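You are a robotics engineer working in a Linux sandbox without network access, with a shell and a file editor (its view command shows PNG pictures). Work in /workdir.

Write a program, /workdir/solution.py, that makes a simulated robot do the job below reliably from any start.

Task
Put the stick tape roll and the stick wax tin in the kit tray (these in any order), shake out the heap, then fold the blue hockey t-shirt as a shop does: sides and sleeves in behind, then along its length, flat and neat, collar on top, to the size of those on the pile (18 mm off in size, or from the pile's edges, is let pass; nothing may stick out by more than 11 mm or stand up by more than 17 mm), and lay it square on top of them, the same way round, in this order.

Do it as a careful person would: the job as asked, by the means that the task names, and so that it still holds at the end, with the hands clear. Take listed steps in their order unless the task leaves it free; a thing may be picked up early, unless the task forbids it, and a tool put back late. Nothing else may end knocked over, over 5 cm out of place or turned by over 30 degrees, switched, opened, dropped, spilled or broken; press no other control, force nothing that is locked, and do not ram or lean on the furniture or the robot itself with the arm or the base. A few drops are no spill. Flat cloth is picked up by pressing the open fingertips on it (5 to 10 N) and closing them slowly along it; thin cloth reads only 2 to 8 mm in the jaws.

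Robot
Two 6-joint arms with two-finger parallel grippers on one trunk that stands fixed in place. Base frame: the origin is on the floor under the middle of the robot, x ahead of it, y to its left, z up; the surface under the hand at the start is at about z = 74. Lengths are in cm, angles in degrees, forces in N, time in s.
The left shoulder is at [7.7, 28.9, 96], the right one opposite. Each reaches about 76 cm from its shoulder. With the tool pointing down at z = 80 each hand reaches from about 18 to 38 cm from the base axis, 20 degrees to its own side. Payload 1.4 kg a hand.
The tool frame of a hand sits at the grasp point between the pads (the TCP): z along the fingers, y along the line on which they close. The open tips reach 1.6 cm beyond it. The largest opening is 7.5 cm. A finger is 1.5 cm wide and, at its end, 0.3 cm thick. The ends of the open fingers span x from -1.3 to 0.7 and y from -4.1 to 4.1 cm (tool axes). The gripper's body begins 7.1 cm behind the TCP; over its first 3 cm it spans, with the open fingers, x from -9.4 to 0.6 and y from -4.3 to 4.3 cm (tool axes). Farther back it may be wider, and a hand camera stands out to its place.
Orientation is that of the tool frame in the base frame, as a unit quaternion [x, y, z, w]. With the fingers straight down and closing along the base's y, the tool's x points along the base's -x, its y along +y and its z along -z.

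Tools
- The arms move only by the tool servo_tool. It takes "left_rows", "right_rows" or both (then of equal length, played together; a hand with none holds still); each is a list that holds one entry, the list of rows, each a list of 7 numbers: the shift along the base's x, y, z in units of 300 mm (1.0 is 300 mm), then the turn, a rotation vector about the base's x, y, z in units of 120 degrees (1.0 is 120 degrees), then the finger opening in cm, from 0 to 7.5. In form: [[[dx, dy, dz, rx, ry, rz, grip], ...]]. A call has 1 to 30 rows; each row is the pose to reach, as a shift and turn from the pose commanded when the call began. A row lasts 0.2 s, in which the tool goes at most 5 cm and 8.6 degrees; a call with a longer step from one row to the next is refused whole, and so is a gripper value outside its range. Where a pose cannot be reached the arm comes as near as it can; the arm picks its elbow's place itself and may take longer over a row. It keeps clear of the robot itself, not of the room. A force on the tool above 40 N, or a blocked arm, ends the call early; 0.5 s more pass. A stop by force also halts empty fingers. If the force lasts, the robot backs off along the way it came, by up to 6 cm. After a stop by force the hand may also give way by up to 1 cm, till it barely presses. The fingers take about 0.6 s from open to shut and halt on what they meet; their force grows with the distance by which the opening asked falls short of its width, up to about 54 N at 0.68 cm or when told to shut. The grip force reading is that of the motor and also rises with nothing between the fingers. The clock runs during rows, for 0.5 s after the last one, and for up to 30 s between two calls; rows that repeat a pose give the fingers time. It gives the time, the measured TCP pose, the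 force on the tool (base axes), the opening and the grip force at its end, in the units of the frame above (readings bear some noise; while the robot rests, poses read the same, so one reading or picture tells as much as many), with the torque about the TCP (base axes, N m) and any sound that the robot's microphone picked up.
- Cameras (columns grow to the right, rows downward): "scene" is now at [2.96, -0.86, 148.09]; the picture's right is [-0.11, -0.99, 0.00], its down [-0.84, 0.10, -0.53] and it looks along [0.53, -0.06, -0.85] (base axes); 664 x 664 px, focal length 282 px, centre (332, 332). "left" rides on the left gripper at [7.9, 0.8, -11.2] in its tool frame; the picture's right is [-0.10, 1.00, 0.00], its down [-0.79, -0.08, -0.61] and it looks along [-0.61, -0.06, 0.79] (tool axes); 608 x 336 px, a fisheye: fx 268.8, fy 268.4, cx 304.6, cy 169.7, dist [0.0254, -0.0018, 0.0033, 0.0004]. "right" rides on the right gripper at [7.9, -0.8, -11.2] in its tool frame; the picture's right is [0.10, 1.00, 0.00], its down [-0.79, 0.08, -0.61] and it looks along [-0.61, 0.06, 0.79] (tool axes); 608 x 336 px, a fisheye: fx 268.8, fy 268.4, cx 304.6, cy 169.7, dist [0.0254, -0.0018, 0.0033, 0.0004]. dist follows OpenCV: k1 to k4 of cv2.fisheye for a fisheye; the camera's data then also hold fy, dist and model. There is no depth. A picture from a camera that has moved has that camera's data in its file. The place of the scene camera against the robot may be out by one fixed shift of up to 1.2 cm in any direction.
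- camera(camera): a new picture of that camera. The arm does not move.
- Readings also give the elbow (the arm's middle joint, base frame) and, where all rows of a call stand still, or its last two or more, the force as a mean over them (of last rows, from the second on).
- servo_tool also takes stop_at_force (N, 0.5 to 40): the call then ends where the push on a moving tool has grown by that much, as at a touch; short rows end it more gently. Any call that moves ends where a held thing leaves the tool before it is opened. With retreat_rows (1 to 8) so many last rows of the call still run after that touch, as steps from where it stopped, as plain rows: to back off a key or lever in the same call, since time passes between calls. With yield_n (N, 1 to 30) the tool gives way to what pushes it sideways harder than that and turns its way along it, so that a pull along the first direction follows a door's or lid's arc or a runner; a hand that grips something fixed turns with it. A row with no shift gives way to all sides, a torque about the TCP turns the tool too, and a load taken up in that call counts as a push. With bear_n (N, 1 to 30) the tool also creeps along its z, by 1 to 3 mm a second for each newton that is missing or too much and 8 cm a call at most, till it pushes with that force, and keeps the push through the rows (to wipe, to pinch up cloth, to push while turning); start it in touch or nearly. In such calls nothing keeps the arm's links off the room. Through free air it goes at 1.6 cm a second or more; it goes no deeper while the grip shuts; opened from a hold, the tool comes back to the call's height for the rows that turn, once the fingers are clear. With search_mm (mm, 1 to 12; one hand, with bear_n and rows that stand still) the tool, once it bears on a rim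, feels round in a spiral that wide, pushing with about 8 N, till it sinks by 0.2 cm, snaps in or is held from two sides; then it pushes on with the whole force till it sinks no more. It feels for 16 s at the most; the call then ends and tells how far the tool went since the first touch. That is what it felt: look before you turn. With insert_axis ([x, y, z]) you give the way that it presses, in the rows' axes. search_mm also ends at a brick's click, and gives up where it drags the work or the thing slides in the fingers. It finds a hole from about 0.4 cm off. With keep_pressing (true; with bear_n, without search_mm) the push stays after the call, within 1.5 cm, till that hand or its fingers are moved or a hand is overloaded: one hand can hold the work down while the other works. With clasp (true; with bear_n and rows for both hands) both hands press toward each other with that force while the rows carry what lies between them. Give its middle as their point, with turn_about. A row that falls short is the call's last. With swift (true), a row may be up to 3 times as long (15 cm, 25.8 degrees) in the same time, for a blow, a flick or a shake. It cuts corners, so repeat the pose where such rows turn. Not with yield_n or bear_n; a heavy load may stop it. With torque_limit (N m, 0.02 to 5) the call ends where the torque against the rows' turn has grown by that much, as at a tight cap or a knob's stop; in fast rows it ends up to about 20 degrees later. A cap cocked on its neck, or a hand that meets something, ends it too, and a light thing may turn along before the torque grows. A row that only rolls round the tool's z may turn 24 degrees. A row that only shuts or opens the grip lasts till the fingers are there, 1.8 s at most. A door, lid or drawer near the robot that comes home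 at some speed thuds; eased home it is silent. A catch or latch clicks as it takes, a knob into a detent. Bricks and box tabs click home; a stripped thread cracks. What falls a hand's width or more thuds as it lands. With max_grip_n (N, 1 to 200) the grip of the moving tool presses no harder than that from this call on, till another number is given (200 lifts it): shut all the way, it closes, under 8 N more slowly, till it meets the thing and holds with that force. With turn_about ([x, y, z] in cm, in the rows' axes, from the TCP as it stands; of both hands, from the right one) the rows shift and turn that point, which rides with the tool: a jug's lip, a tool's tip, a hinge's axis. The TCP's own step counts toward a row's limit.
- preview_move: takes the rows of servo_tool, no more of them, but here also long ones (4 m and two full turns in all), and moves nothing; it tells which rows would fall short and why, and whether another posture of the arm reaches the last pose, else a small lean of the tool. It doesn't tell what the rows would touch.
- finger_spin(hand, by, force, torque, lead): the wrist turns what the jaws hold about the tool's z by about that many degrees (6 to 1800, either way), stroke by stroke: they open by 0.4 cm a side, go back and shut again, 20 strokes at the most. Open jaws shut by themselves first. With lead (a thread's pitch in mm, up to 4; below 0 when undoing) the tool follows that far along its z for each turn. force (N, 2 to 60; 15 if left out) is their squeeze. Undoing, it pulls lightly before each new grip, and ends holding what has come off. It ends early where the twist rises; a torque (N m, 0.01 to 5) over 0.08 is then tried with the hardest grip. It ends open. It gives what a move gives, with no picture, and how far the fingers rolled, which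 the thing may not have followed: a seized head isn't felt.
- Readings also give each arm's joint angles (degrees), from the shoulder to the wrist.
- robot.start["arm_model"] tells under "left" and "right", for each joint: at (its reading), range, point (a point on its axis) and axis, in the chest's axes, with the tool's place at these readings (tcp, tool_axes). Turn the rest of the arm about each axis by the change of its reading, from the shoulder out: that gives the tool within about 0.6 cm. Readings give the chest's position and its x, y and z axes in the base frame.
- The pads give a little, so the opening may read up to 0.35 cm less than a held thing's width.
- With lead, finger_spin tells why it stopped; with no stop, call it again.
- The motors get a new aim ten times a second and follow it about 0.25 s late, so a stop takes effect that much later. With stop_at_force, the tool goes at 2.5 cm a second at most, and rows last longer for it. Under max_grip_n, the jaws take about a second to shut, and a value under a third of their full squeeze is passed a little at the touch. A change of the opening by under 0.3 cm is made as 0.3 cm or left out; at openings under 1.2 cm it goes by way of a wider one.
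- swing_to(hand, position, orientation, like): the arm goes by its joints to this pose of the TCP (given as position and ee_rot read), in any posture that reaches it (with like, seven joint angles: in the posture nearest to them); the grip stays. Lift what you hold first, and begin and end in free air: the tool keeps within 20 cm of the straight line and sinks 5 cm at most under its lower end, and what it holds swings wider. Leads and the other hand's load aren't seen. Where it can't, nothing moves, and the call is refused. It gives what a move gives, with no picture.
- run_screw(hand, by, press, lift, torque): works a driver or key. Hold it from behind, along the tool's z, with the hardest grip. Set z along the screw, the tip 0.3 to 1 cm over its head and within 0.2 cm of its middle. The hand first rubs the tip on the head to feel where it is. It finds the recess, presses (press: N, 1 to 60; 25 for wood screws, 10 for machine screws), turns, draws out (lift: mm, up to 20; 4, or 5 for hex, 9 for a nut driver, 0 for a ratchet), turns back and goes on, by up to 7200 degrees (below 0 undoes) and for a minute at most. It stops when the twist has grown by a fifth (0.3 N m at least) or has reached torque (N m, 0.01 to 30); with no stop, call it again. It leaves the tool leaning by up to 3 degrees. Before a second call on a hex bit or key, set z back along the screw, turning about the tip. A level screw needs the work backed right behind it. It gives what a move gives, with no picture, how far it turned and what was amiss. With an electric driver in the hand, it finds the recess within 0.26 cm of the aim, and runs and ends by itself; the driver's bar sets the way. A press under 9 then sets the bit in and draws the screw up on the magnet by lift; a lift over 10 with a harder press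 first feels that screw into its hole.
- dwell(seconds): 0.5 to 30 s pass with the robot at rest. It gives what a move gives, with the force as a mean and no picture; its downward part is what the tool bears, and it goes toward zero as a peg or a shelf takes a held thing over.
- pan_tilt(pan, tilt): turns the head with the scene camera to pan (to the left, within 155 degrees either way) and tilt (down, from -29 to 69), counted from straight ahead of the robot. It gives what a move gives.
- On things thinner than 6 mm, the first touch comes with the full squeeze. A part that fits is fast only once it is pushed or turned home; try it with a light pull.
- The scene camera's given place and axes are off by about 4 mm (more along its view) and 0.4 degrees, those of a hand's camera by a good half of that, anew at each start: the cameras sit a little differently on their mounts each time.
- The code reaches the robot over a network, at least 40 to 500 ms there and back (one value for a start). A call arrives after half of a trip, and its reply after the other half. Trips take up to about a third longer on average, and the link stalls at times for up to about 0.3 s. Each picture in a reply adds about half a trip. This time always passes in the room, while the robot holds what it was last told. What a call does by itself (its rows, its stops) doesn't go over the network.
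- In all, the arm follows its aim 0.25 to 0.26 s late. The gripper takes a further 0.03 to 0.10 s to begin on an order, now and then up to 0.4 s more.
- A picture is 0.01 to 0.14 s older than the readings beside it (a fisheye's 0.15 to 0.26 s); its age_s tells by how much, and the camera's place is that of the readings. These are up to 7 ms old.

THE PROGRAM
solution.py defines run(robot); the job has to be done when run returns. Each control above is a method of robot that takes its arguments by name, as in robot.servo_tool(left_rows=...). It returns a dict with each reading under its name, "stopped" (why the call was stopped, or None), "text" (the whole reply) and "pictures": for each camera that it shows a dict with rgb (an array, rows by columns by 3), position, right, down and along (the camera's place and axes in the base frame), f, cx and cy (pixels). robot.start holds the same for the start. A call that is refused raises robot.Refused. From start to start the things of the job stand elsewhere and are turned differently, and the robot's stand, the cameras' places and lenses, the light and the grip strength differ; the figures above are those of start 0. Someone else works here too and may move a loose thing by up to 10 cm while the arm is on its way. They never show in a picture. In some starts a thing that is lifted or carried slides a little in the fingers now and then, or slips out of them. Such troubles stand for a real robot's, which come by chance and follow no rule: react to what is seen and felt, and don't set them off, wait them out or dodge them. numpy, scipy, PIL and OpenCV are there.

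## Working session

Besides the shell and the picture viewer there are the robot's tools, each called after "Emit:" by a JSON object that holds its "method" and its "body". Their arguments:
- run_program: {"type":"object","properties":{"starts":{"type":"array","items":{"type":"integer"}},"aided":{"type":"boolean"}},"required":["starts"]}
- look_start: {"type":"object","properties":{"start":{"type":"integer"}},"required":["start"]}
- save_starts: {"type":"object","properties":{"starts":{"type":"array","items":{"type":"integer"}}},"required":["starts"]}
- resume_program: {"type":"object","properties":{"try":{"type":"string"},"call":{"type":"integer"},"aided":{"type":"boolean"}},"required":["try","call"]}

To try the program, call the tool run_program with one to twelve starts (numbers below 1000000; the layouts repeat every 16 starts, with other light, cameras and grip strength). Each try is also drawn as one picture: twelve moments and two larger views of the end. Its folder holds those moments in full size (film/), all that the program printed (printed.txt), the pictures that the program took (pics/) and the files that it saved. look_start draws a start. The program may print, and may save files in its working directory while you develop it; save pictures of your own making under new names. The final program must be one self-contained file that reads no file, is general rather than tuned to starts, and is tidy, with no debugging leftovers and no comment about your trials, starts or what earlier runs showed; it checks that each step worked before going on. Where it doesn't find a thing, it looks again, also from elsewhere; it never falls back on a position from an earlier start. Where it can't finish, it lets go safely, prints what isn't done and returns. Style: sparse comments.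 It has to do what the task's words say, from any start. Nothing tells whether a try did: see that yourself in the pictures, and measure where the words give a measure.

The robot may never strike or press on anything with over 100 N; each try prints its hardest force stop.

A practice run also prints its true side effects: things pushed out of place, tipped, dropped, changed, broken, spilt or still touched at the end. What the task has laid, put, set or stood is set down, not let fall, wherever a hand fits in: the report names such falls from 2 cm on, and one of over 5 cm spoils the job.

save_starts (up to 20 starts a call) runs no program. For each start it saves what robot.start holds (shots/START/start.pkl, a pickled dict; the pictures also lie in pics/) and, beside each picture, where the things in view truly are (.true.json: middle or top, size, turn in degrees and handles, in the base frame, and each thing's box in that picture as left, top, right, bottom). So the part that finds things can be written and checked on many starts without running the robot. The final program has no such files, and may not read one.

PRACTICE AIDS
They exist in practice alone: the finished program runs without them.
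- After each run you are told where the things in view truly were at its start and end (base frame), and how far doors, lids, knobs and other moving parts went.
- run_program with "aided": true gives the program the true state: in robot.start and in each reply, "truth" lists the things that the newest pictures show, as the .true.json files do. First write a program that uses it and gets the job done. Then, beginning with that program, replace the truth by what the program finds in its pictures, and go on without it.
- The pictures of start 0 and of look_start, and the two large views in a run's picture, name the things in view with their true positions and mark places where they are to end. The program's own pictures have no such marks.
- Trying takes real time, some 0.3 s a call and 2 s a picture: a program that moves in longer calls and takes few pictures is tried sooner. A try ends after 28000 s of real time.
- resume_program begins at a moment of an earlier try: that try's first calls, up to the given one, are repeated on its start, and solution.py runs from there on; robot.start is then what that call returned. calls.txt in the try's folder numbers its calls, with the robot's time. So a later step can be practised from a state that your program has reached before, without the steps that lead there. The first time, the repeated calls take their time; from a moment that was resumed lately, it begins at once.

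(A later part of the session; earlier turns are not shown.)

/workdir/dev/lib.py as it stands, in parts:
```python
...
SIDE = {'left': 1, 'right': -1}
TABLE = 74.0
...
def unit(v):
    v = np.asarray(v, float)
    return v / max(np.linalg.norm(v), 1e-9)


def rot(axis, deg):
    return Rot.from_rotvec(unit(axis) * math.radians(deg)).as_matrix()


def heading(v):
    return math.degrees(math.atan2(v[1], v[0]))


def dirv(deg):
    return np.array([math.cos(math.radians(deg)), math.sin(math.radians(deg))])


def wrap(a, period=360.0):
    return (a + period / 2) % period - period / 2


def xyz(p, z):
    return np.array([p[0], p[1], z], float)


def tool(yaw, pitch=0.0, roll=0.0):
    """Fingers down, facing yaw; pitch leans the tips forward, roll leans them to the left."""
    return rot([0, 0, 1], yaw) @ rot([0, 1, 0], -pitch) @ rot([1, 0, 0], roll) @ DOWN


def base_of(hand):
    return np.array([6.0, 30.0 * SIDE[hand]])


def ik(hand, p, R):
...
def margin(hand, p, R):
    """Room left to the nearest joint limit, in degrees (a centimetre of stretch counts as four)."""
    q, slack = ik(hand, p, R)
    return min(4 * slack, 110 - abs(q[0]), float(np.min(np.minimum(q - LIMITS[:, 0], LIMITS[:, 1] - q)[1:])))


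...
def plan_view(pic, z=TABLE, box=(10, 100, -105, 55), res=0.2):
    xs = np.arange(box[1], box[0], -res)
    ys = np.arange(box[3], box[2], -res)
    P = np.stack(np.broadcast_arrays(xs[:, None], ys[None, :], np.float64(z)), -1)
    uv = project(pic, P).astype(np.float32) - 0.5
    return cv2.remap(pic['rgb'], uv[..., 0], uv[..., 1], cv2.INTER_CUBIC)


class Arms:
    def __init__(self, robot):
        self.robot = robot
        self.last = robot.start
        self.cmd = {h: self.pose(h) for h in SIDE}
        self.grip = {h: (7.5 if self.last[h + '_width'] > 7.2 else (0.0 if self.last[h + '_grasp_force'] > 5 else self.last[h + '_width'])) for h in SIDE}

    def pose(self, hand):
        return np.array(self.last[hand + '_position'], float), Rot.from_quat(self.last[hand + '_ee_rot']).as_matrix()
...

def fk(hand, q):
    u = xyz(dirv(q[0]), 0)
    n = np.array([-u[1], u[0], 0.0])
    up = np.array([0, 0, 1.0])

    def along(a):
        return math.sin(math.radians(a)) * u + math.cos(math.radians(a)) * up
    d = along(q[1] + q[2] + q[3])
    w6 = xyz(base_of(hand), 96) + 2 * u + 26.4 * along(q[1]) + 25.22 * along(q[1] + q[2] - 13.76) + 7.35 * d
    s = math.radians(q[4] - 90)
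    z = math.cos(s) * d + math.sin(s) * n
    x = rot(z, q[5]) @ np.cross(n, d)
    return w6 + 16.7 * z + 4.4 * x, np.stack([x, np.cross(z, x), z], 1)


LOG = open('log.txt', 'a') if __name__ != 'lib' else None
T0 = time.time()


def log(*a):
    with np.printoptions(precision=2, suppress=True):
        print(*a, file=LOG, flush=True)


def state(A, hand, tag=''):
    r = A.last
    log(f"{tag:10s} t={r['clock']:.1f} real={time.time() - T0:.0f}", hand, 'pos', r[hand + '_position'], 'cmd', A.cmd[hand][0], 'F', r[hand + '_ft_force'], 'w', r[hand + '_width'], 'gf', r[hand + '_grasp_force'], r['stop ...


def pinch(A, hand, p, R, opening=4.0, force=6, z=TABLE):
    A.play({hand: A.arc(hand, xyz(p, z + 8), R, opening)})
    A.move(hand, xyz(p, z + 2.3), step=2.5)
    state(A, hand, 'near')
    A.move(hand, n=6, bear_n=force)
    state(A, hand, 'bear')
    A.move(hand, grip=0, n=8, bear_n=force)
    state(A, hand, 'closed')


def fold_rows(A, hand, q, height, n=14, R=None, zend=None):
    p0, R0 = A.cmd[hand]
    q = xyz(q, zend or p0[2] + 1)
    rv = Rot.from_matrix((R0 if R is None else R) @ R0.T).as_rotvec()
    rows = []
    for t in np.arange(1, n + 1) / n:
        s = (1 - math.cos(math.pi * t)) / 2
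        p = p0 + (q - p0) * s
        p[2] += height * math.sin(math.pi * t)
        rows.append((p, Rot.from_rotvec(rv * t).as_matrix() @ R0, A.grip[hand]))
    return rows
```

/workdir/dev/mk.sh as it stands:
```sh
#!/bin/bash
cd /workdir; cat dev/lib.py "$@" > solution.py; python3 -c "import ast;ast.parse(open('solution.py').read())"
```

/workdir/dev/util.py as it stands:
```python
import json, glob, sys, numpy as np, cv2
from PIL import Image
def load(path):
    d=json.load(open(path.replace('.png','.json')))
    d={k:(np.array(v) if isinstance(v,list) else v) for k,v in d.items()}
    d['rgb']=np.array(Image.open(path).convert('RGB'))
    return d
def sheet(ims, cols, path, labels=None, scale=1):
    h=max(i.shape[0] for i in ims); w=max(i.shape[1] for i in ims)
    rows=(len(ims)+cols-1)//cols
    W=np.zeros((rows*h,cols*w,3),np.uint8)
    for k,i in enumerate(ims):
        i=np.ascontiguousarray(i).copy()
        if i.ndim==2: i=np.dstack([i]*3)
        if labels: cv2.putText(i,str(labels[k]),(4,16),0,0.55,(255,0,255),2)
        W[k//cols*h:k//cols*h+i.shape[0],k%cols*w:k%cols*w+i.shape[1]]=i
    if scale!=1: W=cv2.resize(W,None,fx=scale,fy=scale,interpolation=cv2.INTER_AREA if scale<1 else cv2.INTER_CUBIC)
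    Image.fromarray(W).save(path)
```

Emit:
{"method": "run_program", "body": {"starts": [2,3,4,9], "aided": true}}

```text
start 2: the program ran to its end; ended at 42 s after 18 calls; force stops 0; side effects: none; picture: runs/006_start2/film.png
truly, at the start (base frame, cm): stick tape roll middle [30.1, 26.8, 75.2], turned -71.0 degrees; tray top [46.3, 19.0, 74.4], turned -109.0 degrees; stick wax tin middle [28.3, 17.9, 75.2], turned 87.0 degrees; blue hockey t-shirt middle [48.8, -18.3, 74.2], its own corners (two of the hem, then the upper outer ends) [[22.8, -36.6, 74.2], [22.8, -0.1, 74.2], [61.4, 9.1, 74.3], [61.5, -45.7, 74.3]], the middle of its top edge [71.2, -18.3, 74.2], 100% lying open; kit tray middle [46.3, 19.0, 75.7], turned -109.0 degrees
truly, at the end (base frame, cm): stick tape roll middle [30.1, 26.8, 75.2], turned -71.0 degrees; tray top [46.3, 19.0, 74.4], turned -109.0 degrees; stick wax tin middle [28.3, 17.9, 75.2], turned 87.0 degrees; blue hockey t-shirt middle [48.7, -17.2, 74.5], its own corners (two of the hem, then the upper outer ends) [[27.9, -36.0, 74.2], [23.5, -1.6, 74.2], [61.2, 7.9, 74.2], [51.3, -34.5, 74.1]], the middle of its top edge [71.2, -19.4, 74.2], 83% lying open; folded red t-shirt middle [44.4, -66.2, 77.1], turned -73.0 degrees; folded grey t-shirt middle [44.3, -65.3, 75.0], turned -75.0 degrees

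start 3: the program crashed; ended at 16 s after 12 calls; force stops 0; side effects: none; picture: runs/006_start3/film.png
truly, at the start (base frame, cm): stick tape roll middle [32.9, 15.5, 75.2], turned 45.0 degrees; tray top [59.5, 16.4, 74.4], turned -57.0 degrees; stick wax tin middle [42.6, 18.5, 75.2], turned -119.0 degrees; blue hockey t-shirt middle [54.3, -22.3, 74.2], its own corners (two of the hem, then the upper outer ends) [[28.0, -40.1, 74.2], [28.7, -3.6, 74.3], [67.5, 4.9, 74.3], [66.5, -50.0, 74.3]], the middle of its top edge [76.7, -22.7, 74.2], 100% lying open; kit tray middle [59.5, 16.4, 75.7], turned -57.0 degrees
truly, at the end (base frame, cm): stick tape roll middle [32.9, 15.5, 75.2], turned 45.0 degrees; tray top [59.5, 16.4, 74.4], turned -57.0 degrees; stick wax tin middle [42.6, 18.5, 75.2], turned -119.0 degrees; blue hockey t-shirt middle [54.3, -22.3, 74.2], its own corners (two of the hem, then the upper outer ends) [[28.0, -40.1, 74.2], [28.7, -3.6, 74.3], [67.5, 4.9, 74.3], [66.5, -50.0, 74.3]], the middle of its top edge [76.7, -22.7, 74.2], 100% lying open; folded red t-shirt middle [50.2, -67.1, 77.1], turned -85.0 degrees; folded grey t-shirt middle [50.3, -66.5, 75.0], turned -88.0 degrees
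   ! None [('right hand out of reach, approached as far as the arm can', 'row 11 (row 11: joint 4 at its end (1 is at the shoulder); short by 1.2 cm and 1.0 degrees)')]
   ! None [('right hand out of reach, approached as far as the arm can', "row 7 (row 7: the arm can't take that pose from this posture; short by 2.4 cm and 0.0 degrees)")]
   ! None [('right hand out of reach, approached as far as the arm can', "row 2 (row 2: the arm can't take that pose from this posture; short by 1.1 cm and 0.0 degrees)")]
Traceback (most recent call last):
  File "solution.py", line 277, in run
    A.play({h: rows[8:]})
    ~~~~~~^^^^^^^^^^^^^^^
  File "solution.py", line 146, in play
    self.last = self.robot.servo_tool(**args, **kw)
                ~~~~~~~~~~~~~~~~~~~~~^^^^^^^^^^^^^^
Refused: row 1 steps farther than a row can; nothing moved

start 4: the program crashed; ended at 19 s after 12 calls; force stops 0; side effects: none; picture: runs/006_start4/film.png
truly, at the start (base frame, cm): stick tape roll middle [44.8, 32.4, 75.2], turned -88.0 degrees; tray top [53.6, 17.0, 74.4], turned -104.0 degrees; stick wax tin middle [27.9, 17.0, 75.2], turned -88.0 degrees; blue hockey t-shirt middle [52.2, -19.3, 74.2], its own corners (two of the hem, then the upper outer ends) [[25.7, -36.9, 74.2], [26.7, -0.4, 74.3], [65.6, 7.8, 74.3], [64.1, -47.1, 74.3]], the middle of its top edge [74.6, -19.9, 74.2], 100% lying open; kit tray middle [53.6, 17.0, 75.7], turned -104.0 degrees
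truly, at the end (base frame, cm): stick tape roll middle [44.8, 32.4, 75.2], turned -88.0 degrees; tray top [53.6, 17.0, 74.4], turned -104.0 degrees; stick wax tin middle [27.9, 17.0, 75.2], turned -88.0 degrees; blue hockey t-shirt middle [52.2, -19.3, 74.2], its own corners (two of the hem, then the upper outer ends) [[25.7, -36.9, 74.2], [26.7, -0.4, 74.3], [65.6, 7.8, 74.3], [64.1, -47.1, 74.3]], the middle of its top edge [74.6, -19.9, 74.2], 100% lying open; folded red t-shirt middle [43.6, -63.6, 77.1], turned -73.0 degrees; folded grey t-shirt middle [43.5, -62.7, 75.0], turned -76.0 degrees
   ! None [('right hand out of reach, approached as far as the arm can', 'row 11 (row 11: joint 4 at its end (1 is at the shoulder); short by 2.9 cm and 3.0 degrees)')]
   ! None [('right hand out of reach, approached as far as the arm can', "row 7 (row 7: the arm can't take that pose from this posture; short by 1.2 cm and 0.0 degrees)")]
   ! None [('right hand out of reach, approached as far as the arm can', "row 3 (row 3: the arm can't take that pose from this posture; short by 2.1 cm and 0.0 degrees)")]
Traceback (most recent call last):
  File "solution.py", line 277, in run
    A.play({h: rows[8:]})
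    ~~~~~~^^^^^^^^^^^^^^^
  File "solution.py", line 146, in play
    self.last = self.robot.servo_tool(**args, **kw)
                ~~~~~~~~~~~~~~~~~~~~~^^^^^^^^^^^^^^
Refused: row 1 steps farther than a row can; nothing moved

start 9: the program ran to its end; ended at 35 s after 18 calls; force stops 0; side effects: none; picture: runs/006_start9/film.png
truly, at the start (base frame, cm): stick tape roll middle [30.9, 19.3, 75.2], turned -74.0 degrees; tray top [59.4, 25.3, 74.4], turned -113.0 degrees; stick wax tin middle [38.6, 11.0, 75.2], turned -91.0 degrees; blue hockey t-shirt middle [51.8, -17.5, 74.2], its own corners (two of the hem, then the upper outer ends) [[24.6, -33.9, 74.2], [27.1, 2.5, 74.3], [66.3, 9.0, 74.3], [62.6, -45.7, 74.3]], the middle of its top edge [74.1, -19.0, 74.2], 100% lying open; kit tray middle [59.4, 25.3, 75.7], turned -113.0 degrees
truly, at the end (base frame, cm): stick tape roll middle [30.9, 19.3, 75.2], turned -74.0 degrees; tray top [59.4, 25.3, 74.4], turned -113.0 degrees; stick wax tin middle [38.6, 11.0, 75.2], turned -91.0 degrees; blue hockey t-shirt middle [51.4, -16.4, 74.5], its own corners (two of the hem, then the upper outer ends) [[30.1, -32.6, 74.2], [27.6, 0.9, 74.2], [65.5, 8.3, 74.2], [53.4, -37.6, 74.1]], the middle of its top edge [73.9, -19.6, 74.2], 85% lying open
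```

```bash
cd /workdir; cat runs/006_start2/log.txt; tail -n 6 runs/006_start[349]/log.txt; cat > dev/show.py <<'E'
import sys
from lib import *
from util import *
# show.py pattern [box] : all pictures of the tries, the scene as plan view
ims=[];labs=[]
box=(15,85,-75,25)
for d in sys.argv[2:]:
    for f in sorted(glob.glob(d+'/pics/*.png')):
        if '/000_' in f: continue
        p=load(f)
        im=plan_view(p,box=box,res=0.25) if 'scene' in f else cv2.resize(p['rgb'],(400,221),interpolation=cv2.INTER_AREA)
        ims.append(im); labs.append(d.split('start')[-1]+' '+f.split('/')[-1][:-4])
sheet(ims,int(sys.argv[1]),'/workdir/v/a.png',labs)
E
python3 dev/show.py 4 runs/006_start*
```

```text
[{'name': 'stick tape roll', 'centre': [30.1, 26.8, 75.2], 'size': [5.7, 5.7, 2.5], 'yaw': -71.0, 'tilt': 0, 'foot_top_z': [74.0, 76.5]}, {'name': 'tray', 'top': [46.3, 19.0, 74.4], 'size': [12.4, 17.4], 'yaw': -109.0}, {'name': 'stick wax tin', 'centre': [28.3, 17.9, 75.2], 'size': [5.0, 5.0, 2.5], 'yaw': 87.0, 'tilt': 0, 'foot_top_z': [74.0, 76.5]}, {'name': 'blue hockey t-shirt', 'centre': [48.8, -18.3, 74.2], 'corners': [[22.8, -36.6, 74.2], [61.5, -45.7, 74.3], [61.4, 9.1, 74.3], [22.8, -0.1, 74.2]], 'top_z': 74.7, 'own_corners': [[22.8, -36.6, 74.2], [22.8, -0.1, 74.2], [61.4, 9.1, 74.3], [61.5, -45.7, 74.3]], 'lies_open': 1.0, 'neck': [71.2, -18.3, 74.2]}, {'name': 'folded red t-shirt', 'centre': [44.4, -66.2, 77.1], 'size': [21.5, 24.4, 2.1], 'yaw': -73.0, 'tilt': 0, 'foot_top_z': [76.1, 78.1]}, {'name': 'folded grey t-shirt', 'centre': [44.3, -65.3, 75.0], 'size': [21.5, 24.4, 2.1], 'yaw': -75.0, 'tilt': 0, 'foot_top_z': [73.8, 76.2]}]
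near       t=9.9 real=11 right pos [50.48, -35.31, 76.43] cmd [ 50.82 -35.32  76.3 ] F [-0.2, 0.5, 0.7] w 4.0 gf 0.0 None
bear       t=11.7 real=19 right pos [50.77, -35.28, 75.76] cmd [ 50.77 -35.28  75.76] F [-4.0, 0.4, 8.3] w 4.0 gf 0.0 None
closed     t=29.1 real=145 right pos [51.02, -34.83, 75.89] cmd [ 51.02 -34.83  75.89] F [1.7, 0.0, 7.8] w 0.33 gf 53.0 None
mid        t=31.5 real=164 right pos [50.91, -28.56, 81.2] cmd [ 50.91 -28.08  81.99] F [0.2, -0.2, -1.0] w 0.33 gf 52.7 None
end        t=34.0 real=181 right pos [50.52, -21.79, 76.69] cmd [ 50.8  -21.32  76.89] F [-1.1, -0.2, 1.7] w 0.33 gf 53.2 None
parked     t=41.5 real=206 right pos [8.38, -58.58, 97.64] cmd [  8.44 -57.89  98.  ] F [-0.1, -2.0, 0.4] w 2.98 gf 0.0 None
==> runs/006_start3/log.txt <==
[{'name': 'stick tape roll', 'centre': [32.9, 15.5, 75.2], 'size': [5.7, 5.7, 2.5], 'yaw': 45.0, 'tilt': 0, 'foot_top_z': [74.0, 76.5]}, {'name': 'tray', 'top': [59.5, 16.4, 74.4], 'size': [12.4, 17.4], 'yaw': -57.0}, {'name': 'stick wax tin', 'centre': [42.6, 18.5, 75.2], 'size': [5.0, 5.0, 2.5], 'yaw': -119.0, 'tilt': 0, 'foot_top_z': [74.0, 76.5]}, {'name': 'blue hockey t-shirt', 'centre': [54.3, -22.3, 74.2], 'corners': [[28.0, -40.1, 74.2], [66.5, -50.0, 74.3], [67.5, 4.9, 74.3], [28.7, -3.6, 74.3]], 'top_z': 74.7, 'own_corners': [[28.0, -40.1, 74.2], [28.7, -3.6, 74.3], [67.5, 4.9, 74.3], [66.5, -50.0, 74.3]], 'lies_open': 1.0, 'neck': [76.7, -22.7, 74.2]}]
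near       t=9.5 real=11 right pos [53.87, -51.66, 82.35] cmd [ 53.87 -51.66  82.35] F [-1.8, 0.1, 0.6] w 4.01 gf 0.0 None
bear       t=11.3 real=13 right pos [53.88, -51.65, 80.45] cmd [ 53.88 -51.65  80.45] F [0.3, 0.2, -0.5] w 4.01 gf 0.0 None
closed     t=14.4 real=17 right pos [54.23, -51.95, 77.15] cmd [ 54.23 -51.95  77.15] F [0.3, -0.9, -0.7] w 0.0 gf 44.1 None
mid        t=15.5 real=20 right pos [54.51, -51.23, 79.69] cmd [ 54.51 -51.23  79.69] F [2.0, -0.6, 0.1] w 0.0 gf 43.8 None

==> runs/006_start4/log.txt <==
[{'name': 'stick tape roll', 'centre': [44.8, 32.4, 75.2], 'size': [5.7, 5.7, 2.5], 'yaw': -88.0, 'tilt': 0, 'foot_top_z': [74.0, 76.5]}, {'name': 'tray', 'top': [53.6, 17.0, 74.4], 'size': [12.4, 17.4], 'yaw': -104.0}, {'name': 'stick wax tin', 'centre': [27.9, 17.0, 75.2], 'size': [5.0, 5.0, 2.5], 'yaw': -88.0, 'tilt': 0, 'foot_top_z': [74.0, 76.5]}, {'name': 'blue hockey t-shirt', 'centre': [52.2, -19.3, 74.2], 'corners': [[64.1, -47.1, 74.3], [65.6, 7.8, 74.3], [26.7, -0.4, 74.3], [25.7, -36.9, 74.2]], 'top_z': 74.7, 'own_corners': [[25.7, -36.9, 74.2], [26.7, -0.4, 74.3], [65.6, 7.8, 74.3], [64.1, -47.1, 74.3]], 'lies_open': 1.0, 'neck': [74.6, -19.9, 74.2]}, {'name': 'folded red t-shirt', 'centre': [43.6, -63.6, 77.1], 'size': [21.5, 24.4, 2.1], 'yaw': -73.0, 'tilt': 0, 'foot_top_z': [76.1, 78.1]}, {'name': 'folded grey t-shirt', 'centre': [43.5, -62.7, 75.0], 'size': [21.5, 24.4, 2.1], 'yaw': -76.0, 'tilt': 0, 'foot_top_z': [73.8, 76.2]}]
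near       t=10.7 real=13 right pos [54.14, -49.73, 83.7] cmd [ 54.14 -49.73  83.7 ] F [-1.7, 0.8, 0.1] w 4.0 gf 0.0 None
bear       t=12.7 real=15 right pos [54.01, -49.8, 82.0] cmd [ 54.01 -49.8   82.  ] F [-3.2, 0.5, 0.7] w 4.0 gf 0.1 None
closed     t=15.9 real=19 right pos [54.6, -50.12, 78.65] cmd [ 54.6  -50.12  78.65] F [1.3, -0.1, -0.6] w 0.0 gf 40.8 None
mid        t=17.7 real=22 right pos [54.77, -48.92, 81.34] cmd [ 54.77 -48.92  81.34] F [1.2, -1.0, -1.1] w 0.0 gf 40.2 None

==> runs/006_start9/log.txt <==
near       t=9.0 real=9 right pos [46.29, -34.09, 76.62] cmd [ 46.64 -34.16  76.3 ] F [0.5, 0.0, 1.1] w 4.0 gf 0.1 None
bear       t=10.8 real=16 right pos [46.77, -34.09, 75.5] cmd [ 46.77 -34.09  75.5 ] F [-2.8, -0.2, 8.9] w 4.0 gf 0.1 None
closed     t=23.2 real=102 right pos [47.24, -33.77, 75.49] cmd [ 47.24 -33.77  75.49] F [0.3, 0.2, 7.6] w 0.42 gf 16.6 None
mid        t=25.4 real=122 right pos [47.25, -27.45, 81.0] cmd [ 47.42 -26.98  81.59] F [0.8, -0.1, -1.8] w 0.41 gf 15.3 None
end        t=27.8 real=139 right pos [47.06, -20.74, 76.42] cmd [ 47.59 -20.19  76.49] F [0.5, -0.3, 0.8] w 0.41 gf 15.6 None
parked     t=34.5 real=164 right pos [8.28, -58.86, 97.28] cmd [  8.44 -57.89  98.  ] F [0.9, -0.8, -0.8] w 2.99 gf 0.1 None
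```

View /workdir/v/a.png

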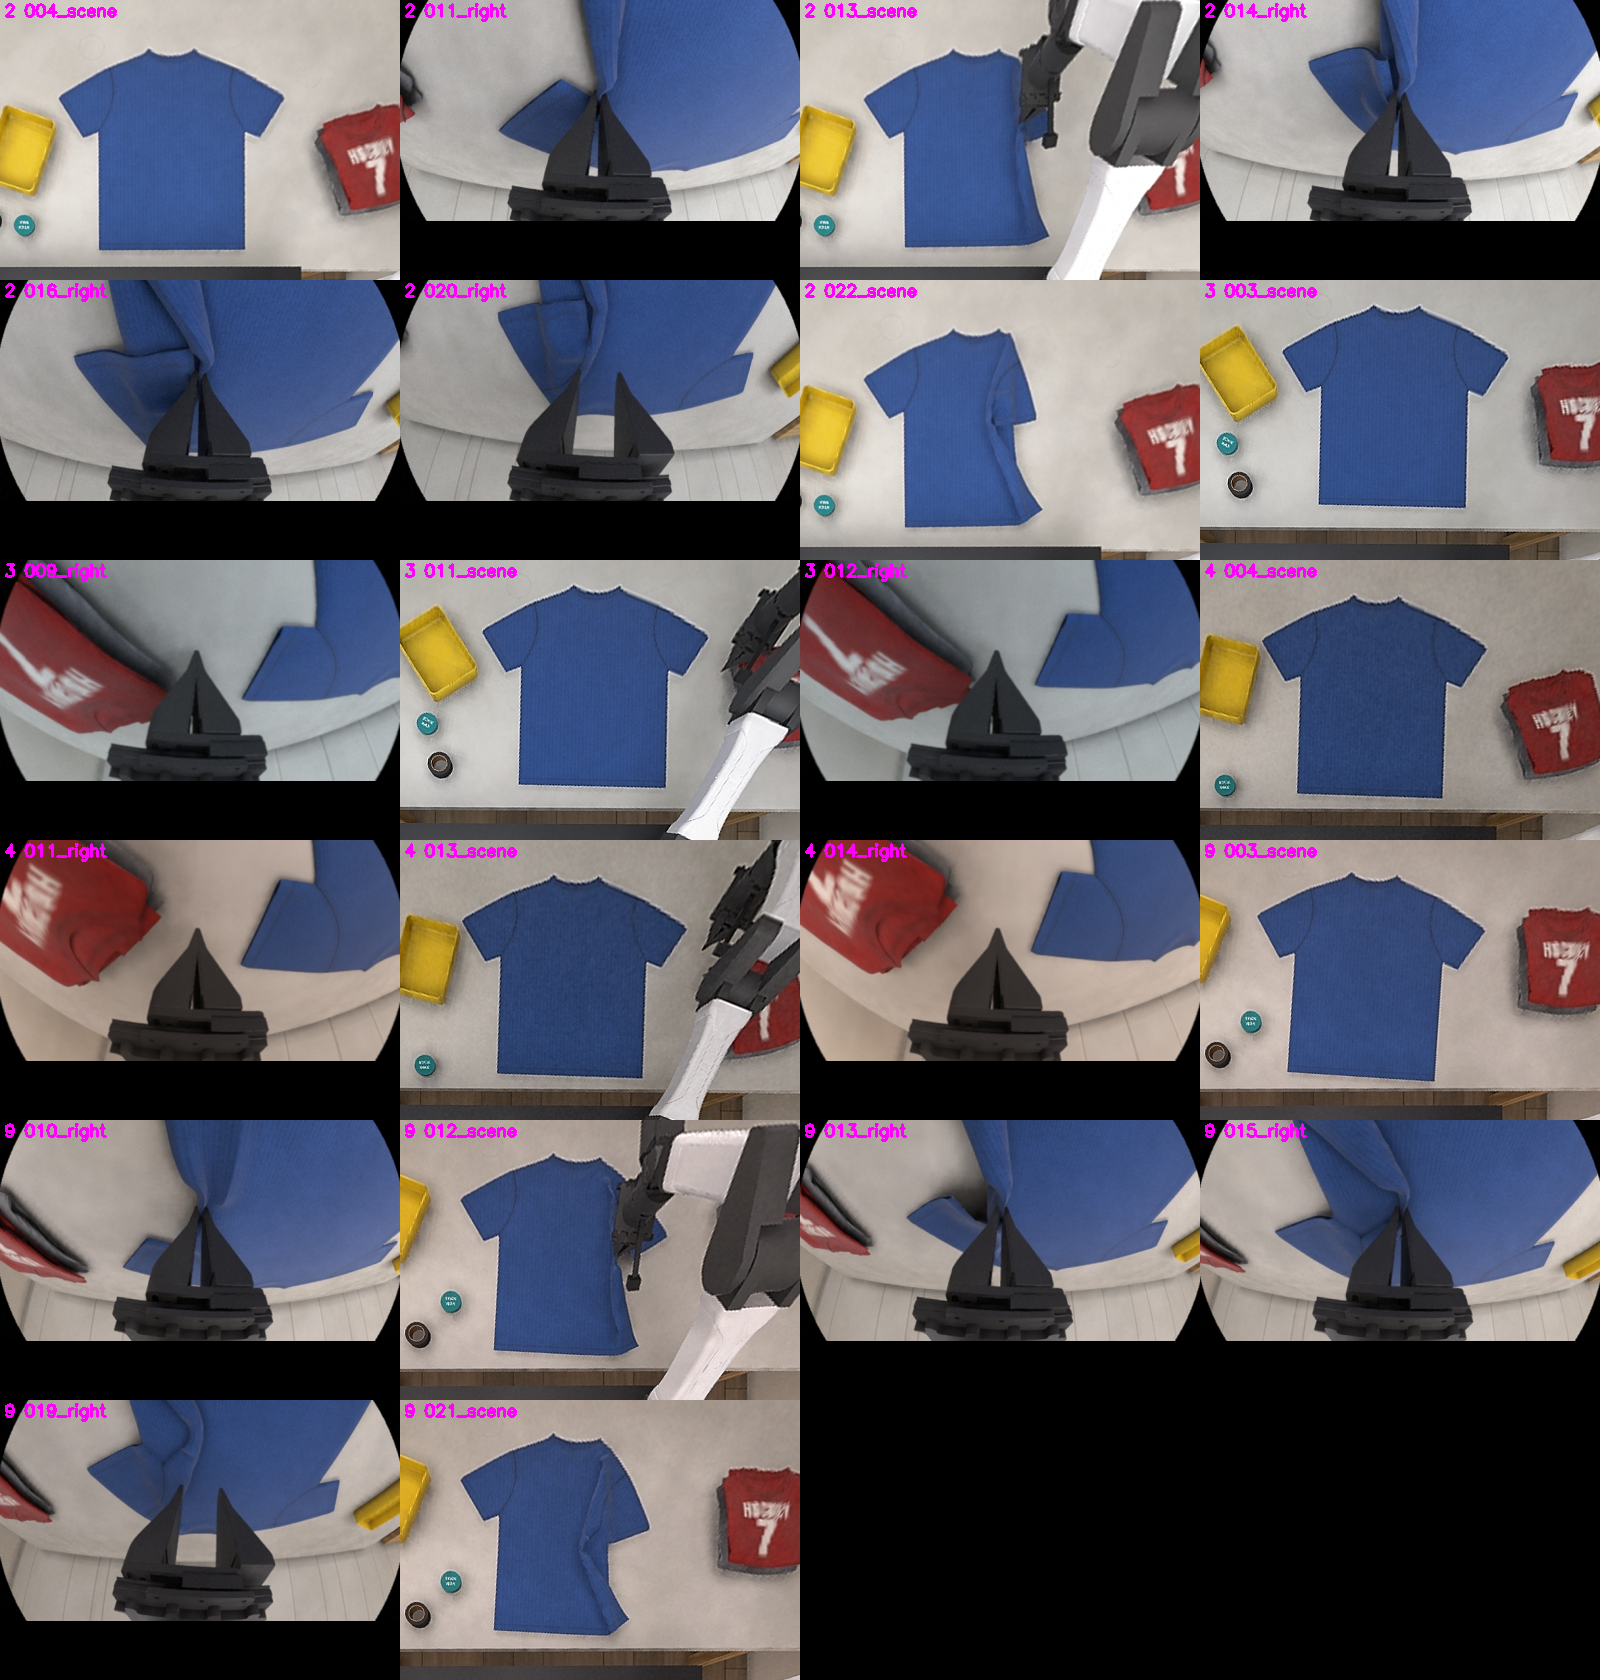

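```bash
cd /workdir; python3 - <<'E'
s=open('dev/lib.py').read()
i=s.index('class Arms:')
head=s[:i]
fk=s[s.index('def fk(hand, q):'):s.index("LOG = open")]
new='''
def leaned(hand, p, R, need=3.0):
    """R, leaned away from the arm's base by as little as it takes to reach p."""
    v = unit(np.asarray(p)[:2] - base_of(hand))
    best = (-1e9, R)
    for a in range(0, 100, 2):
        R2 = rot([v[1], -v[0], 0], a) @ R
        m = margin(hand, p, R2)
        if m >= need:
            return R2
        best = max(best, (m, R2), key=lambda b: b[0])
    return best[1]


def pinch_pose(hand, p, facing, z=TABLE, slack=40):
    """The most upright tool with both fingertips level at p, closing across the line of facing."""
    best = None
    for off in sorted(range(-slack, slack + 1, 5), key=abs):
        for f in (facing + off, facing + off + 180):
            for pitch in (0, 5, 10, 15, 20, 25, 30, 34, 38):
                cost = abs(off) + 0.6 * pitch + 0.1 * abs(wrap(f - heading(np.asarray(p)[:2] - base_of(hand))))
                if best and cost >= best[0]:
                    break
                R = tool(f, pitch)
                if min(margin(hand, xyz(p, z + h), R) for h in (0.5, 4)) >= 3:
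                    best = (cost, wrap(f), pitch)
                    break
    return best


def turn_between(Ra, Rb):
    return Rot.from_matrix(Rb @ Ra.T).as_rotvec()


def blend(a, b, t):
    return (a[0] + (b[0] - a[0]) * t, Rot.from_rotvec(turn_between(a[1], b[1]) * t).as_matrix() @ a[1],
            a[2] + (b[2] - a[2]) * t)


def steps_needed(a, b, step=4.8, turn=8.3):
    return max(1, math.ceil(np.linalg.norm(b[0] - a[0]) / step),
               math.ceil(np.degrees(np.linalg.norm(turn_between(a[1], b[1]))) / turn))


class Arms:
    def __init__(self, robot):
        self.robot = robot
        self.last = robot.start
        self.cmd = {h: self.pose(h) for h in SIDE}
        self.grip = {h: (0.0 if self.last[h + '_grasp_force'] > 5 else min(7.5, round(self.last[h + '_width'], 1))) for h in SIDE}
        self.unsure = {h: True for h in SIDE}

    def pose(self, hand):
        return np.array(self.last[hand + '_position'], float), Rot.from_quat(self.last[hand + '_ee_rot']).as_matrix()

    def pos(self, hand):
        return self.pose(hand)[0]

    def width(self, hand):
        return self.last[hand + '_width']

    def now(self, hand):
        return (*self.cmd[hand], self.grip[hand])

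    def play(self, rows, **kw):
        """rows: hand -> list of (position, rotation, opening), all in the base frame."""
        n = max(len(r) for r in rows.values())
        rows = {h: [self.now(h)] + r + [r[-1]] * (n - len(r)) for h, r in rows.items()}
        k = 3 if kw.get('swift') else 1
        fine = {h: [] for h in rows}
        for i in range(n):
            m = max(steps_needed(r[i], r[i + 1], 4.8 * k, 8.3 * k) for r in rows.values())
            for h, r in rows.items():
                fine[h] += [blend(r[i], r[i + 1], (j + 1) / m) for j in range(m)]
        for i in range(0, len(fine[h]), 30):
            args = {}
            for h, r in fine.items():
                p0, R0 = self.cmd[h]
                args[h + '_rows'] = [[[*map(float, (p - p0) / 30), *map(float, np.degrees(turn_between(R0, R)) / 120),
                                       float(np.clip(g, 0, 7.5))] for p, R, g in r[i:i + 30]]]
            self.last = self.robot.servo_tool(**args, **kw)
            short = [k for k in self.last if 'out of reach' in k]
            cut = bool(short or self.last['stopped'])
            if cut:
                log('   !', self.last['stopped'], [(k, self.last[k]) for k in short])
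            for h, r in fine.items():
                p, R, self.grip[h] = r[i:i + 30][-1]
                self.cmd[h] = (np.array(p, float), R)
                if cut:
                    self.cmd[h], self.unsure[h] = self.pose(h), True
                elif 'bear_n' in kw:
                    self.cmd[h], self.unsure[h] = (self.pos(h), R), True
                elif self.unsure[h] and i + 30 >= len(r) and p[2] > TABLE + 4:
                    self.cmd[h], self.unsure[h] = self.pose(h), False
            if cut:
                return False
        return True

    def line(self, hand, p=None, R=None, grip=None, n=1, step=4.5, start=None):
        a = start or self.now(hand)
        b = (a[0] if p is None else np.asarray(p, float), a[1] if R is None else R, a[2] if grip is None else grip)
        n = max(n, steps_needed(a, b, step))
        return [(*blend(a, b, (i + 1) / n)[:2], b[2]) for i in range(n)]

    def move(self, hand, p=None, R=None, grip=None, n=1, step=4.5, **kw):
        return self.play({hand: self.line(hand, p, R, grip, n, step)}, **kw)

    def arc(self, hand, p, R, grip=None, start=None, floor=None):
        """Rows that swing round the arm's base, by way of its joint angles."""
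        p0, R0, g0 = start or self.now(hand)
        g = g0 if grip is None else grip
        qa, qb = ik(hand, p0, R0)[0], ik(hand, p, R)[0]
        ea, eb = p0 - fk(hand, qa)[0], p - fk(hand, qb)[0]
        way = [(p0, R0, g)]
        for t in np.arange(1, 61) / 60:
            pp, RR = fk(hand, qa + (qb - qa) * t)
            pp = pp + ea * (1 - t) + eb * t
            pp[2] = max(pp[2], min(p0[2], p[2]))
            way.append((pp, RR, g))
        way[-1] = (np.asarray(p, float), R, g)
        rows, prev = [], way[0]
        for a, b in zip(way[1:], way[2:]):
            if steps_needed(prev, b) > 1:
                rows.append(a)
                prev = a
        return [(pp, leaned(hand, pp, RR, 1.0), gg) for pp, RR, gg in rows] + [way[-1]]

    def park_pose(self, hand):
        a = 80 * SIDE[hand]
        return xyz(base_of(hand) + 28 * dirv(a), 96), tool(a)

    def park(self, *hands):
        return self.play({h: self.arc(h, *self.park_pose(h)) for h in hands or SIDE})

    def picture(self, name):
        r = self.robot.camera(camera=name)
        self.truth = r.get('truth')
        return r['pictures'][name]


'''
tail='''
LOG = open('log.txt', 'a') if __name__ != 'lib' else None
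T0 = time.time()


def log(*a):
    with np.printoptions(precision=2, suppress=True):
        print(*a, file=LOG, flush=True)


def state(A, hand, tag=''):
    r = A.last
    log(f"{tag:8s} t={r['clock']:.1f} real={time.time() - T0:.0f}", hand, 'pos', r[hand + '_position'], 'cmd', A.cmd[hand][0], 'F', r[hand + '_ft_force'], 'w', r[hand + '_width'], 'gf', r[hand + '_grasp_force'], r['stopped'] or '')


def shirt_truth(A):
    return [t for t in A.truth if 'blue' in t['name']][0]


def pinch(A, spec, opening=3.5, force=6, z=TABLE):
    """spec: hand -> (point, R)"""
    rows = {}
    for h, (p, R) in spec.items():
        tip = xyz(p, z + 0.4)
        near = tip - 1.6 * R[:, 2] + [0, 0, 0.4]
        up = xyz(near, z + 9)
        rows[h] = A.arc(h, up, leaned(h, up, R), opening)
    n = max(map(len, rows.values()))
    for h, (p, R) in spec.items():
        near = xyz(p, z + 0.8) - 1.6 * R[:, 2]
        rows[h] += [rows[h][-1]] * (n - len(rows[h]))
        rows[h] += A.line(h, near, R, n=4, start=rows[h][-1])
    A.play(rows)
    for h in spec: state(A, h, 'near')
    A.play({h: [A.now(h)] * 5 for h in spec}, bear_n=force)
    for h in spec: state(A, h, 'bear')
    gs = list(np.arange(opening - 0.6, 1.25, -0.6)) + [0, 0, 0]
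    A.play({h: [(A.cmd[h][0] + [0, 0, 0.01 * (i % 2 * 2 - 1)], A.cmd[h][1], g) for i, g in enumerate(gs)] for h in spec}, bear_n=force)
    for h in spec: state(A, h, 'closed')


def fold_rows(A, hand, q, height, R1, n=12, rise=1.2, zq=None):
    """The fingertips go over in an arch to q."""
    p0, R0 = A.cmd[hand]
    t0 = p0 + 1.6 * R0[:, 2]
    t1 = xyz(q, (t0[2] if zq is None else zq) + rise)
    rows = []
    for t in np.arange(1, n + 1) / n:
        tip = t0 + (t1 - t0) * (0.5 * t + 0.5 * (1 - math.cos(math.pi * t)) / 2)
        tip[2] += height * math.sin(math.pi * t)
        R = Rot.from_rotvec(turn_between(R0, R1) * t).as_matrix() @ R0
        R = leaned(hand, tip - 1.6 * R[:, 2], R)
        rows.append((tip - 1.6 * R[:, 2], R, A.grip[hand]))
    return rows


def release(A, hands, opening=2.5, away=(0, 0, 0)):
    A.play({h: [(*A.cmd[h], opening)] for h in hands})
    rows = {}
    for h in hands:
        p, R = A.cmd[h]
        p = p + [0, 0, 7] + np.array(away)
        rows[h] = A.line(h, p, leaned(h, p, R), n=3)
    A.play(rows)
'''
open('dev/lib.py','w').write(head+fk+new.lstrip('\n')+tail)
E
cat > dev/e4.py <<'E'

def run(robot):
    A = Arms(robot)
    A.park()
    A.last = robot.pan_tilt(pan=-22, tilt=55)
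    A.picture('scene')
    sh = shirt_truth(A)
    oc = np.array(sh['own_corners'])[:, :2]
    hem = (oc[0] + oc[1]) / 2
    u = unit(np.array(sh['neck'][:2]) - hem); v = np.array([-u[1], u[0]])
    P = lambda a, b: hem + u * a + v * b
    yaw = heading(u)
    mode = {-36.6: 0, -47.3: 1, -36.9: 2, -33.9: 3, -39.3: 4, -50.8: 5}[oc[0][1]]
    cuff = [(33.8, 23.6), (36.5, 25), (33.8, 23.6), (31, 22), (33.8, 23.6), (33.8, 23.6)][mode]
    hf = [0.8, 0.8, 0.8, 0.8, 0.55, 0.8][mode]
    hemfirst = mode in (2, 5)
    h = 'right'

    def sleeve(s):
        p = P(cuff[0], s * cuff[1])
        pp = pinch_pose(h, p, yaw + s * 28)
        log('sleeve', s, p, pp)
        if pp is None:
            return
        pinch(A, {h: (p, tool(pp[1], pp[2]))})
        q = P(cuff[0], s * (20.5 - cuff[1]))
        A.play({h: fold_rows(A, h, q, hf * (cuff[1] - 10), tool(2 * yaw - pp[1], 10))})
        state(A, h, 'end')
        release(A, [h])

    def corner(s):
        A.picture('scene')
        c = np.array(shirt_truth(A)['own_corners'][(s + 1) // 2][:2])
        log('corner', c, P(0, s * 18.25))
        p = c + u * 1.5 - s * v * 0.8
        pinch(A, {h: (p, tool(yaw))})
        q = P(1.5, s * 3)
        A.play({h: fold_rows(A, h, q, hf * 7.5, tool(yaw), n=8)})
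        state(A, h, 'end')
        release(A, [h])

    for s in (-1, 1):
        for f in ((corner, sleeve) if hemfirst else (sleeve, corner)):
            f(s)
            A.park('right')
            A.picture('scene')
E
dev/mk.sh dev/e4.py
```

```text
(no output)
```

Emit:
{"method": "run_program", "body": {"starts": [2,1,4,9,11,15], "aided": true}}

```text
start 2: the program ran to its end; ended at 79 s after 37 calls; force stops 0; side effects: none; picture: runs/007_start2/film.png
truly, at the start (base frame, cm): stick tape roll middle [30.1, 26.8, 75.2], turned -71.0 degrees; tray top [46.3, 19.0, 74.4], turned -109.0 degrees; stick wax tin middle [28.3, 17.9, 75.2], turned 87.0 degrees; blue hockey t-shirt middle [48.8, -18.3, 74.2], its own corners (two of the hem, then the upper outer ends) [[22.8, -36.6, 74.2], [22.8, -0.1, 74.2], [61.4, 9.1, 74.3], [61.5, -45.7, 74.3]], the middle of its top edge [71.2, -18.3, 74.2], 100% lying open; kit tray middle [46.3, 19.0, 75.7], turned -109.0 degrees
truly, at the end (base frame, cm): stick tape roll middle [30.1, 26.8, 75.2], turned -71.0 degrees; tray top [46.3, 19.0, 74.4], turned -109.0 degrees; stick wax tin middle [28.3, 17.9, 75.2], turned 87.0 degrees; blue hockey t-shirt middle [47.2, -18.4, 74.8], its own corners (two of the hem, then the upper outer ends) [[27.7, -36.8, 74.3], [22.7, -16.3, 76.2], [59.5, -20.7, 76.7], [59.2, -11.4, 75.7]], the middle of its top edge [69.6, -14.9, 74.2], 50% lying open; folded red t-shirt middle [44.4, -66.2, 77.1], turned -73.0 degrees; folded grey t-shirt middle [44.3, -65.3, 75.0], turned -75.0 degrees

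start 1: the program ran to its end; ended at 96 s after 37 calls; force stops 0; side effects: none; picture: runs/007_start1/film.png
truly, at the start (base frame, cm): stick tape roll middle [41.0, 16.4, 75.2], turned -103.0 degrees; tray top [61.0, 10.6, 74.4], turned -61.0 degrees; stick wax tin middle [39.8, 4.1, 75.2], turned -100.0 degrees; blue hockey t-shirt middle [52.4, -29.2, 74.2], its own corners (two of the hem, then the upper outer ends) [[26.3, -47.3, 74.2], [26.5, -10.8, 74.3], [65.2, -1.9, 74.3], [64.9, -56.7, 74.3]], the middle of its top edge [74.8, -29.4, 74.2], 100% lying open
truly, at the end (base frame, cm): stick tape roll middle [41.0, 16.4, 75.2], turned -103.0 degrees; tray top [61.0, 10.6, 74.4], turned -61.0 degrees; stick wax tin middle [39.8, 4.1, 75.2], turned -100.0 degrees; blue hockey t-shirt middle [51.6, -28.6, 74.8], its own corners (two of the hem, then the upper outer ends) [[26.7, -31.9, 76.4], [27.3, -26.8, 75.8], [61.4, -31.7, 76.8], [60.9, -20.6, 75.0]], the middle of its top edge [73.9, -30.2, 74.2], 49% lying open; folded red t-shirt middle [45.4, -72.9, 77.1], turned -63.0 degrees; folded grey t-shirt middle [45.1, -72.6, 75.0], turned -66.0 degrees

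start 4: the program ran to its end; ended at 66 s after 31 calls; force stops 0; side effects: none; picture: runs/007_start4/film.png
truly, at the start (base frame, cm): stick tape roll middle [44.8, 32.4, 75.2], turned -88.0 degrees; tray top [53.6, 17.0, 74.4], turned -104.0 degrees; stick wax tin middle [27.9, 17.0, 75.2], turned -88.0 degrees; blue hockey t-shirt middle [52.2, -19.3, 74.2], its own corners (two of the hem, then the upper outer ends) [[25.7, -36.9, 74.2], [26.7, -0.4, 74.3], [65.6, 7.8, 74.3], [64.1, -47.1, 74.3]], the middle of its top edge [74.6, -19.9, 74.2], 100% lying open; kit tray middle [53.6, 17.0, 75.7], turned -104.0 degrees
truly, at the end (base frame, cm): stick tape roll middle [44.8, 32.4, 75.2], turned -88.0 degrees; tray top [53.6, 17.0, 74.4], turned -104.0 degrees; stick wax tin middle [27.9, 17.0, 75.2], turned -88.0 degrees; blue hockey t-shirt middle [50.5, -17.6, 74.7], its own corners (two of the hem, then the upper outer ends) [[25.4, -22.1, 75.9], [26.6, -14.6, 75.2], [60.4, 4.9, 74.2], [57.6, -14.7, 75.8]], the middle of its top edge [73.3, -20.3, 74.2], 63% lying open; folded red t-shirt middle [43.6, -63.6, 77.1], turned -73.0 degrees; folded grey t-shirt middle [43.5, -62.7, 75.0], turned -76.0 degrees

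start 9: the program ran to its end; ended at 78 s after 37 calls; force stops 0; side effects: none; picture: runs/007_start9/film.png
truly, at the start (base frame, cm): stick tape roll middle [30.9, 19.3, 75.2], turned -74.0 degrees; tray top [59.4, 25.3, 74.4], turned -113.0 degrees; stick wax tin middle [38.6, 11.0, 75.2], turned -91.0 degrees; blue hockey t-shirt middle [51.8, -17.5, 74.2], its own corners (two of the hem, then the upper outer ends) [[24.6, -33.9, 74.2], [27.1, 2.5, 74.3], [66.3, 9.0, 74.3], [62.6, -45.7, 74.3]], the middle of its top edge [74.1, -19.0, 74.2], 100% lying open; kit tray middle [59.4, 25.3, 75.7], turned -113.0 degrees
truly, at the end (base frame, cm): stick tape roll middle [30.9, 19.3, 75.2], turned -74.0 degrees; tray top [59.4, 25.3, 74.4], turned -113.0 degrees; stick wax tin middle [38.6, 11.0, 75.2], turned -91.0 degrees; blue hockey t-shirt middle [51.3, -13.9, 74.5], its own corners (two of the hem, then the upper outer ends) [[24.9, -16.0, 75.3], [28.2, 3.6, 74.3], [66.6, 7.7, 74.1], [62.9, -18.2, 77.0]], the middle of its top edge [73.1, -20.7, 74.2], 76% lying open

start 11: the program ran to its end; ended at 90 s after 37 calls; force stops 0; side effects: none; picture: runs/007_start11/film.png
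truly, at the start (base frame, cm): stick tape roll middle [37.1, 20.5, 75.2], turned 50.0 degrees; tray top [56.3, 17.5, 74.4], turned -108.0 degrees; stick wax tin middle [30.3, 7.7, 75.2], turned 60.0 degrees; blue hockey t-shirt middle [51.1, -21.8, 74.2], its own corners (two of the hem, then the upper outer ends) [[24.6, -39.3, 74.2], [25.7, -2.8, 74.3], [64.6, 5.2, 74.3], [62.9, -49.7, 74.3]], the middle of its top edge [73.5, -22.5, 74.2], 100% lying open
truly, at the end (base frame, cm): stick tape roll middle [37.1, 20.5, 75.2], turned 50.0 degrees; tray top [56.3, 17.5, 74.4], turned -108.0 degrees; stick wax tin middle [30.3, 7.7, 75.2], turned 60.0 degrees; blue hockey t-shirt middle [50.8, -21.4, 74.9], its own corners (two of the hem, then the upper outer ends) [[26.3, -23.2, 75.6], [25.9, -20.2, 75.4], [61.9, -26.2, 77.5], [59.9, -16.9, 76.7]], the middle of its top edge [73.4, -21.5, 74.2], 48% lying open; folded red t-shirt middle [40.8, -61.0, 77.1], turned -90.0 degrees; folded grey t-shirt middle [40.5, -60.8, 75.0], turned -93.0 degrees

start 15: the program ran to its end; ended at 75 s after 37 calls; force stops 0; side effects: none; picture: runs/007_start15/film.png
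truly, at the start (base frame, cm): stick tape roll middle [26.6, -3.1, 75.2], turned -73.0 degrees; tray top [44.8, 10.5, 74.4], turned -86.0 degrees; stick wax tin middle [40.5, -6.0, 75.2], turned -55.0 degrees; blue hockey t-shirt middle [45.6, -33.6, 74.2], its own corners (two of the hem, then the upper outer ends) [[19.0, -50.8, 74.2], [20.3, -14.4, 74.3], [59.3, -6.6, 74.3], [57.3, -61.4, 74.3]], the middle of its top edge [68.0, -34.4, 74.2], 100% lying open; kit tray middle [44.8, 10.5, 75.7], turned -86.0 degrees
truly, at the end (base frame, cm): stick tape roll middle [26.6, -3.1, 75.2], turned -73.0 degrees; tray top [44.8, 10.5, 74.4], turned -86.0 degrees; stick wax tin middle [40.5, -6.0, 75.2], turned -55.0 degrees; blue hockey t-shirt middle [43.6, -33.1, 74.9], its own corners (two of the hem, then the upper outer ends) [[17.9, -34.9, 75.6], [21.6, -28.5, 75.6], [56.0, -37.6, 76.5], [53.4, -31.8, 75.3]], the middle of its top edge [66.2, -34.4, 74.2], 49% lying open; folded red t-shirt middle [38.1, -81.1, 77.1], turned -78.0 degrees; folded grey t-shirt middle [38.1, -80.1, 75.0], turned -80.0 degrees; divider middle [27.0, 92.0, 76.6], turned -90.0 degrees; divider middle [27.0, 95.6, 76.6], turned -90.0 degrees
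```

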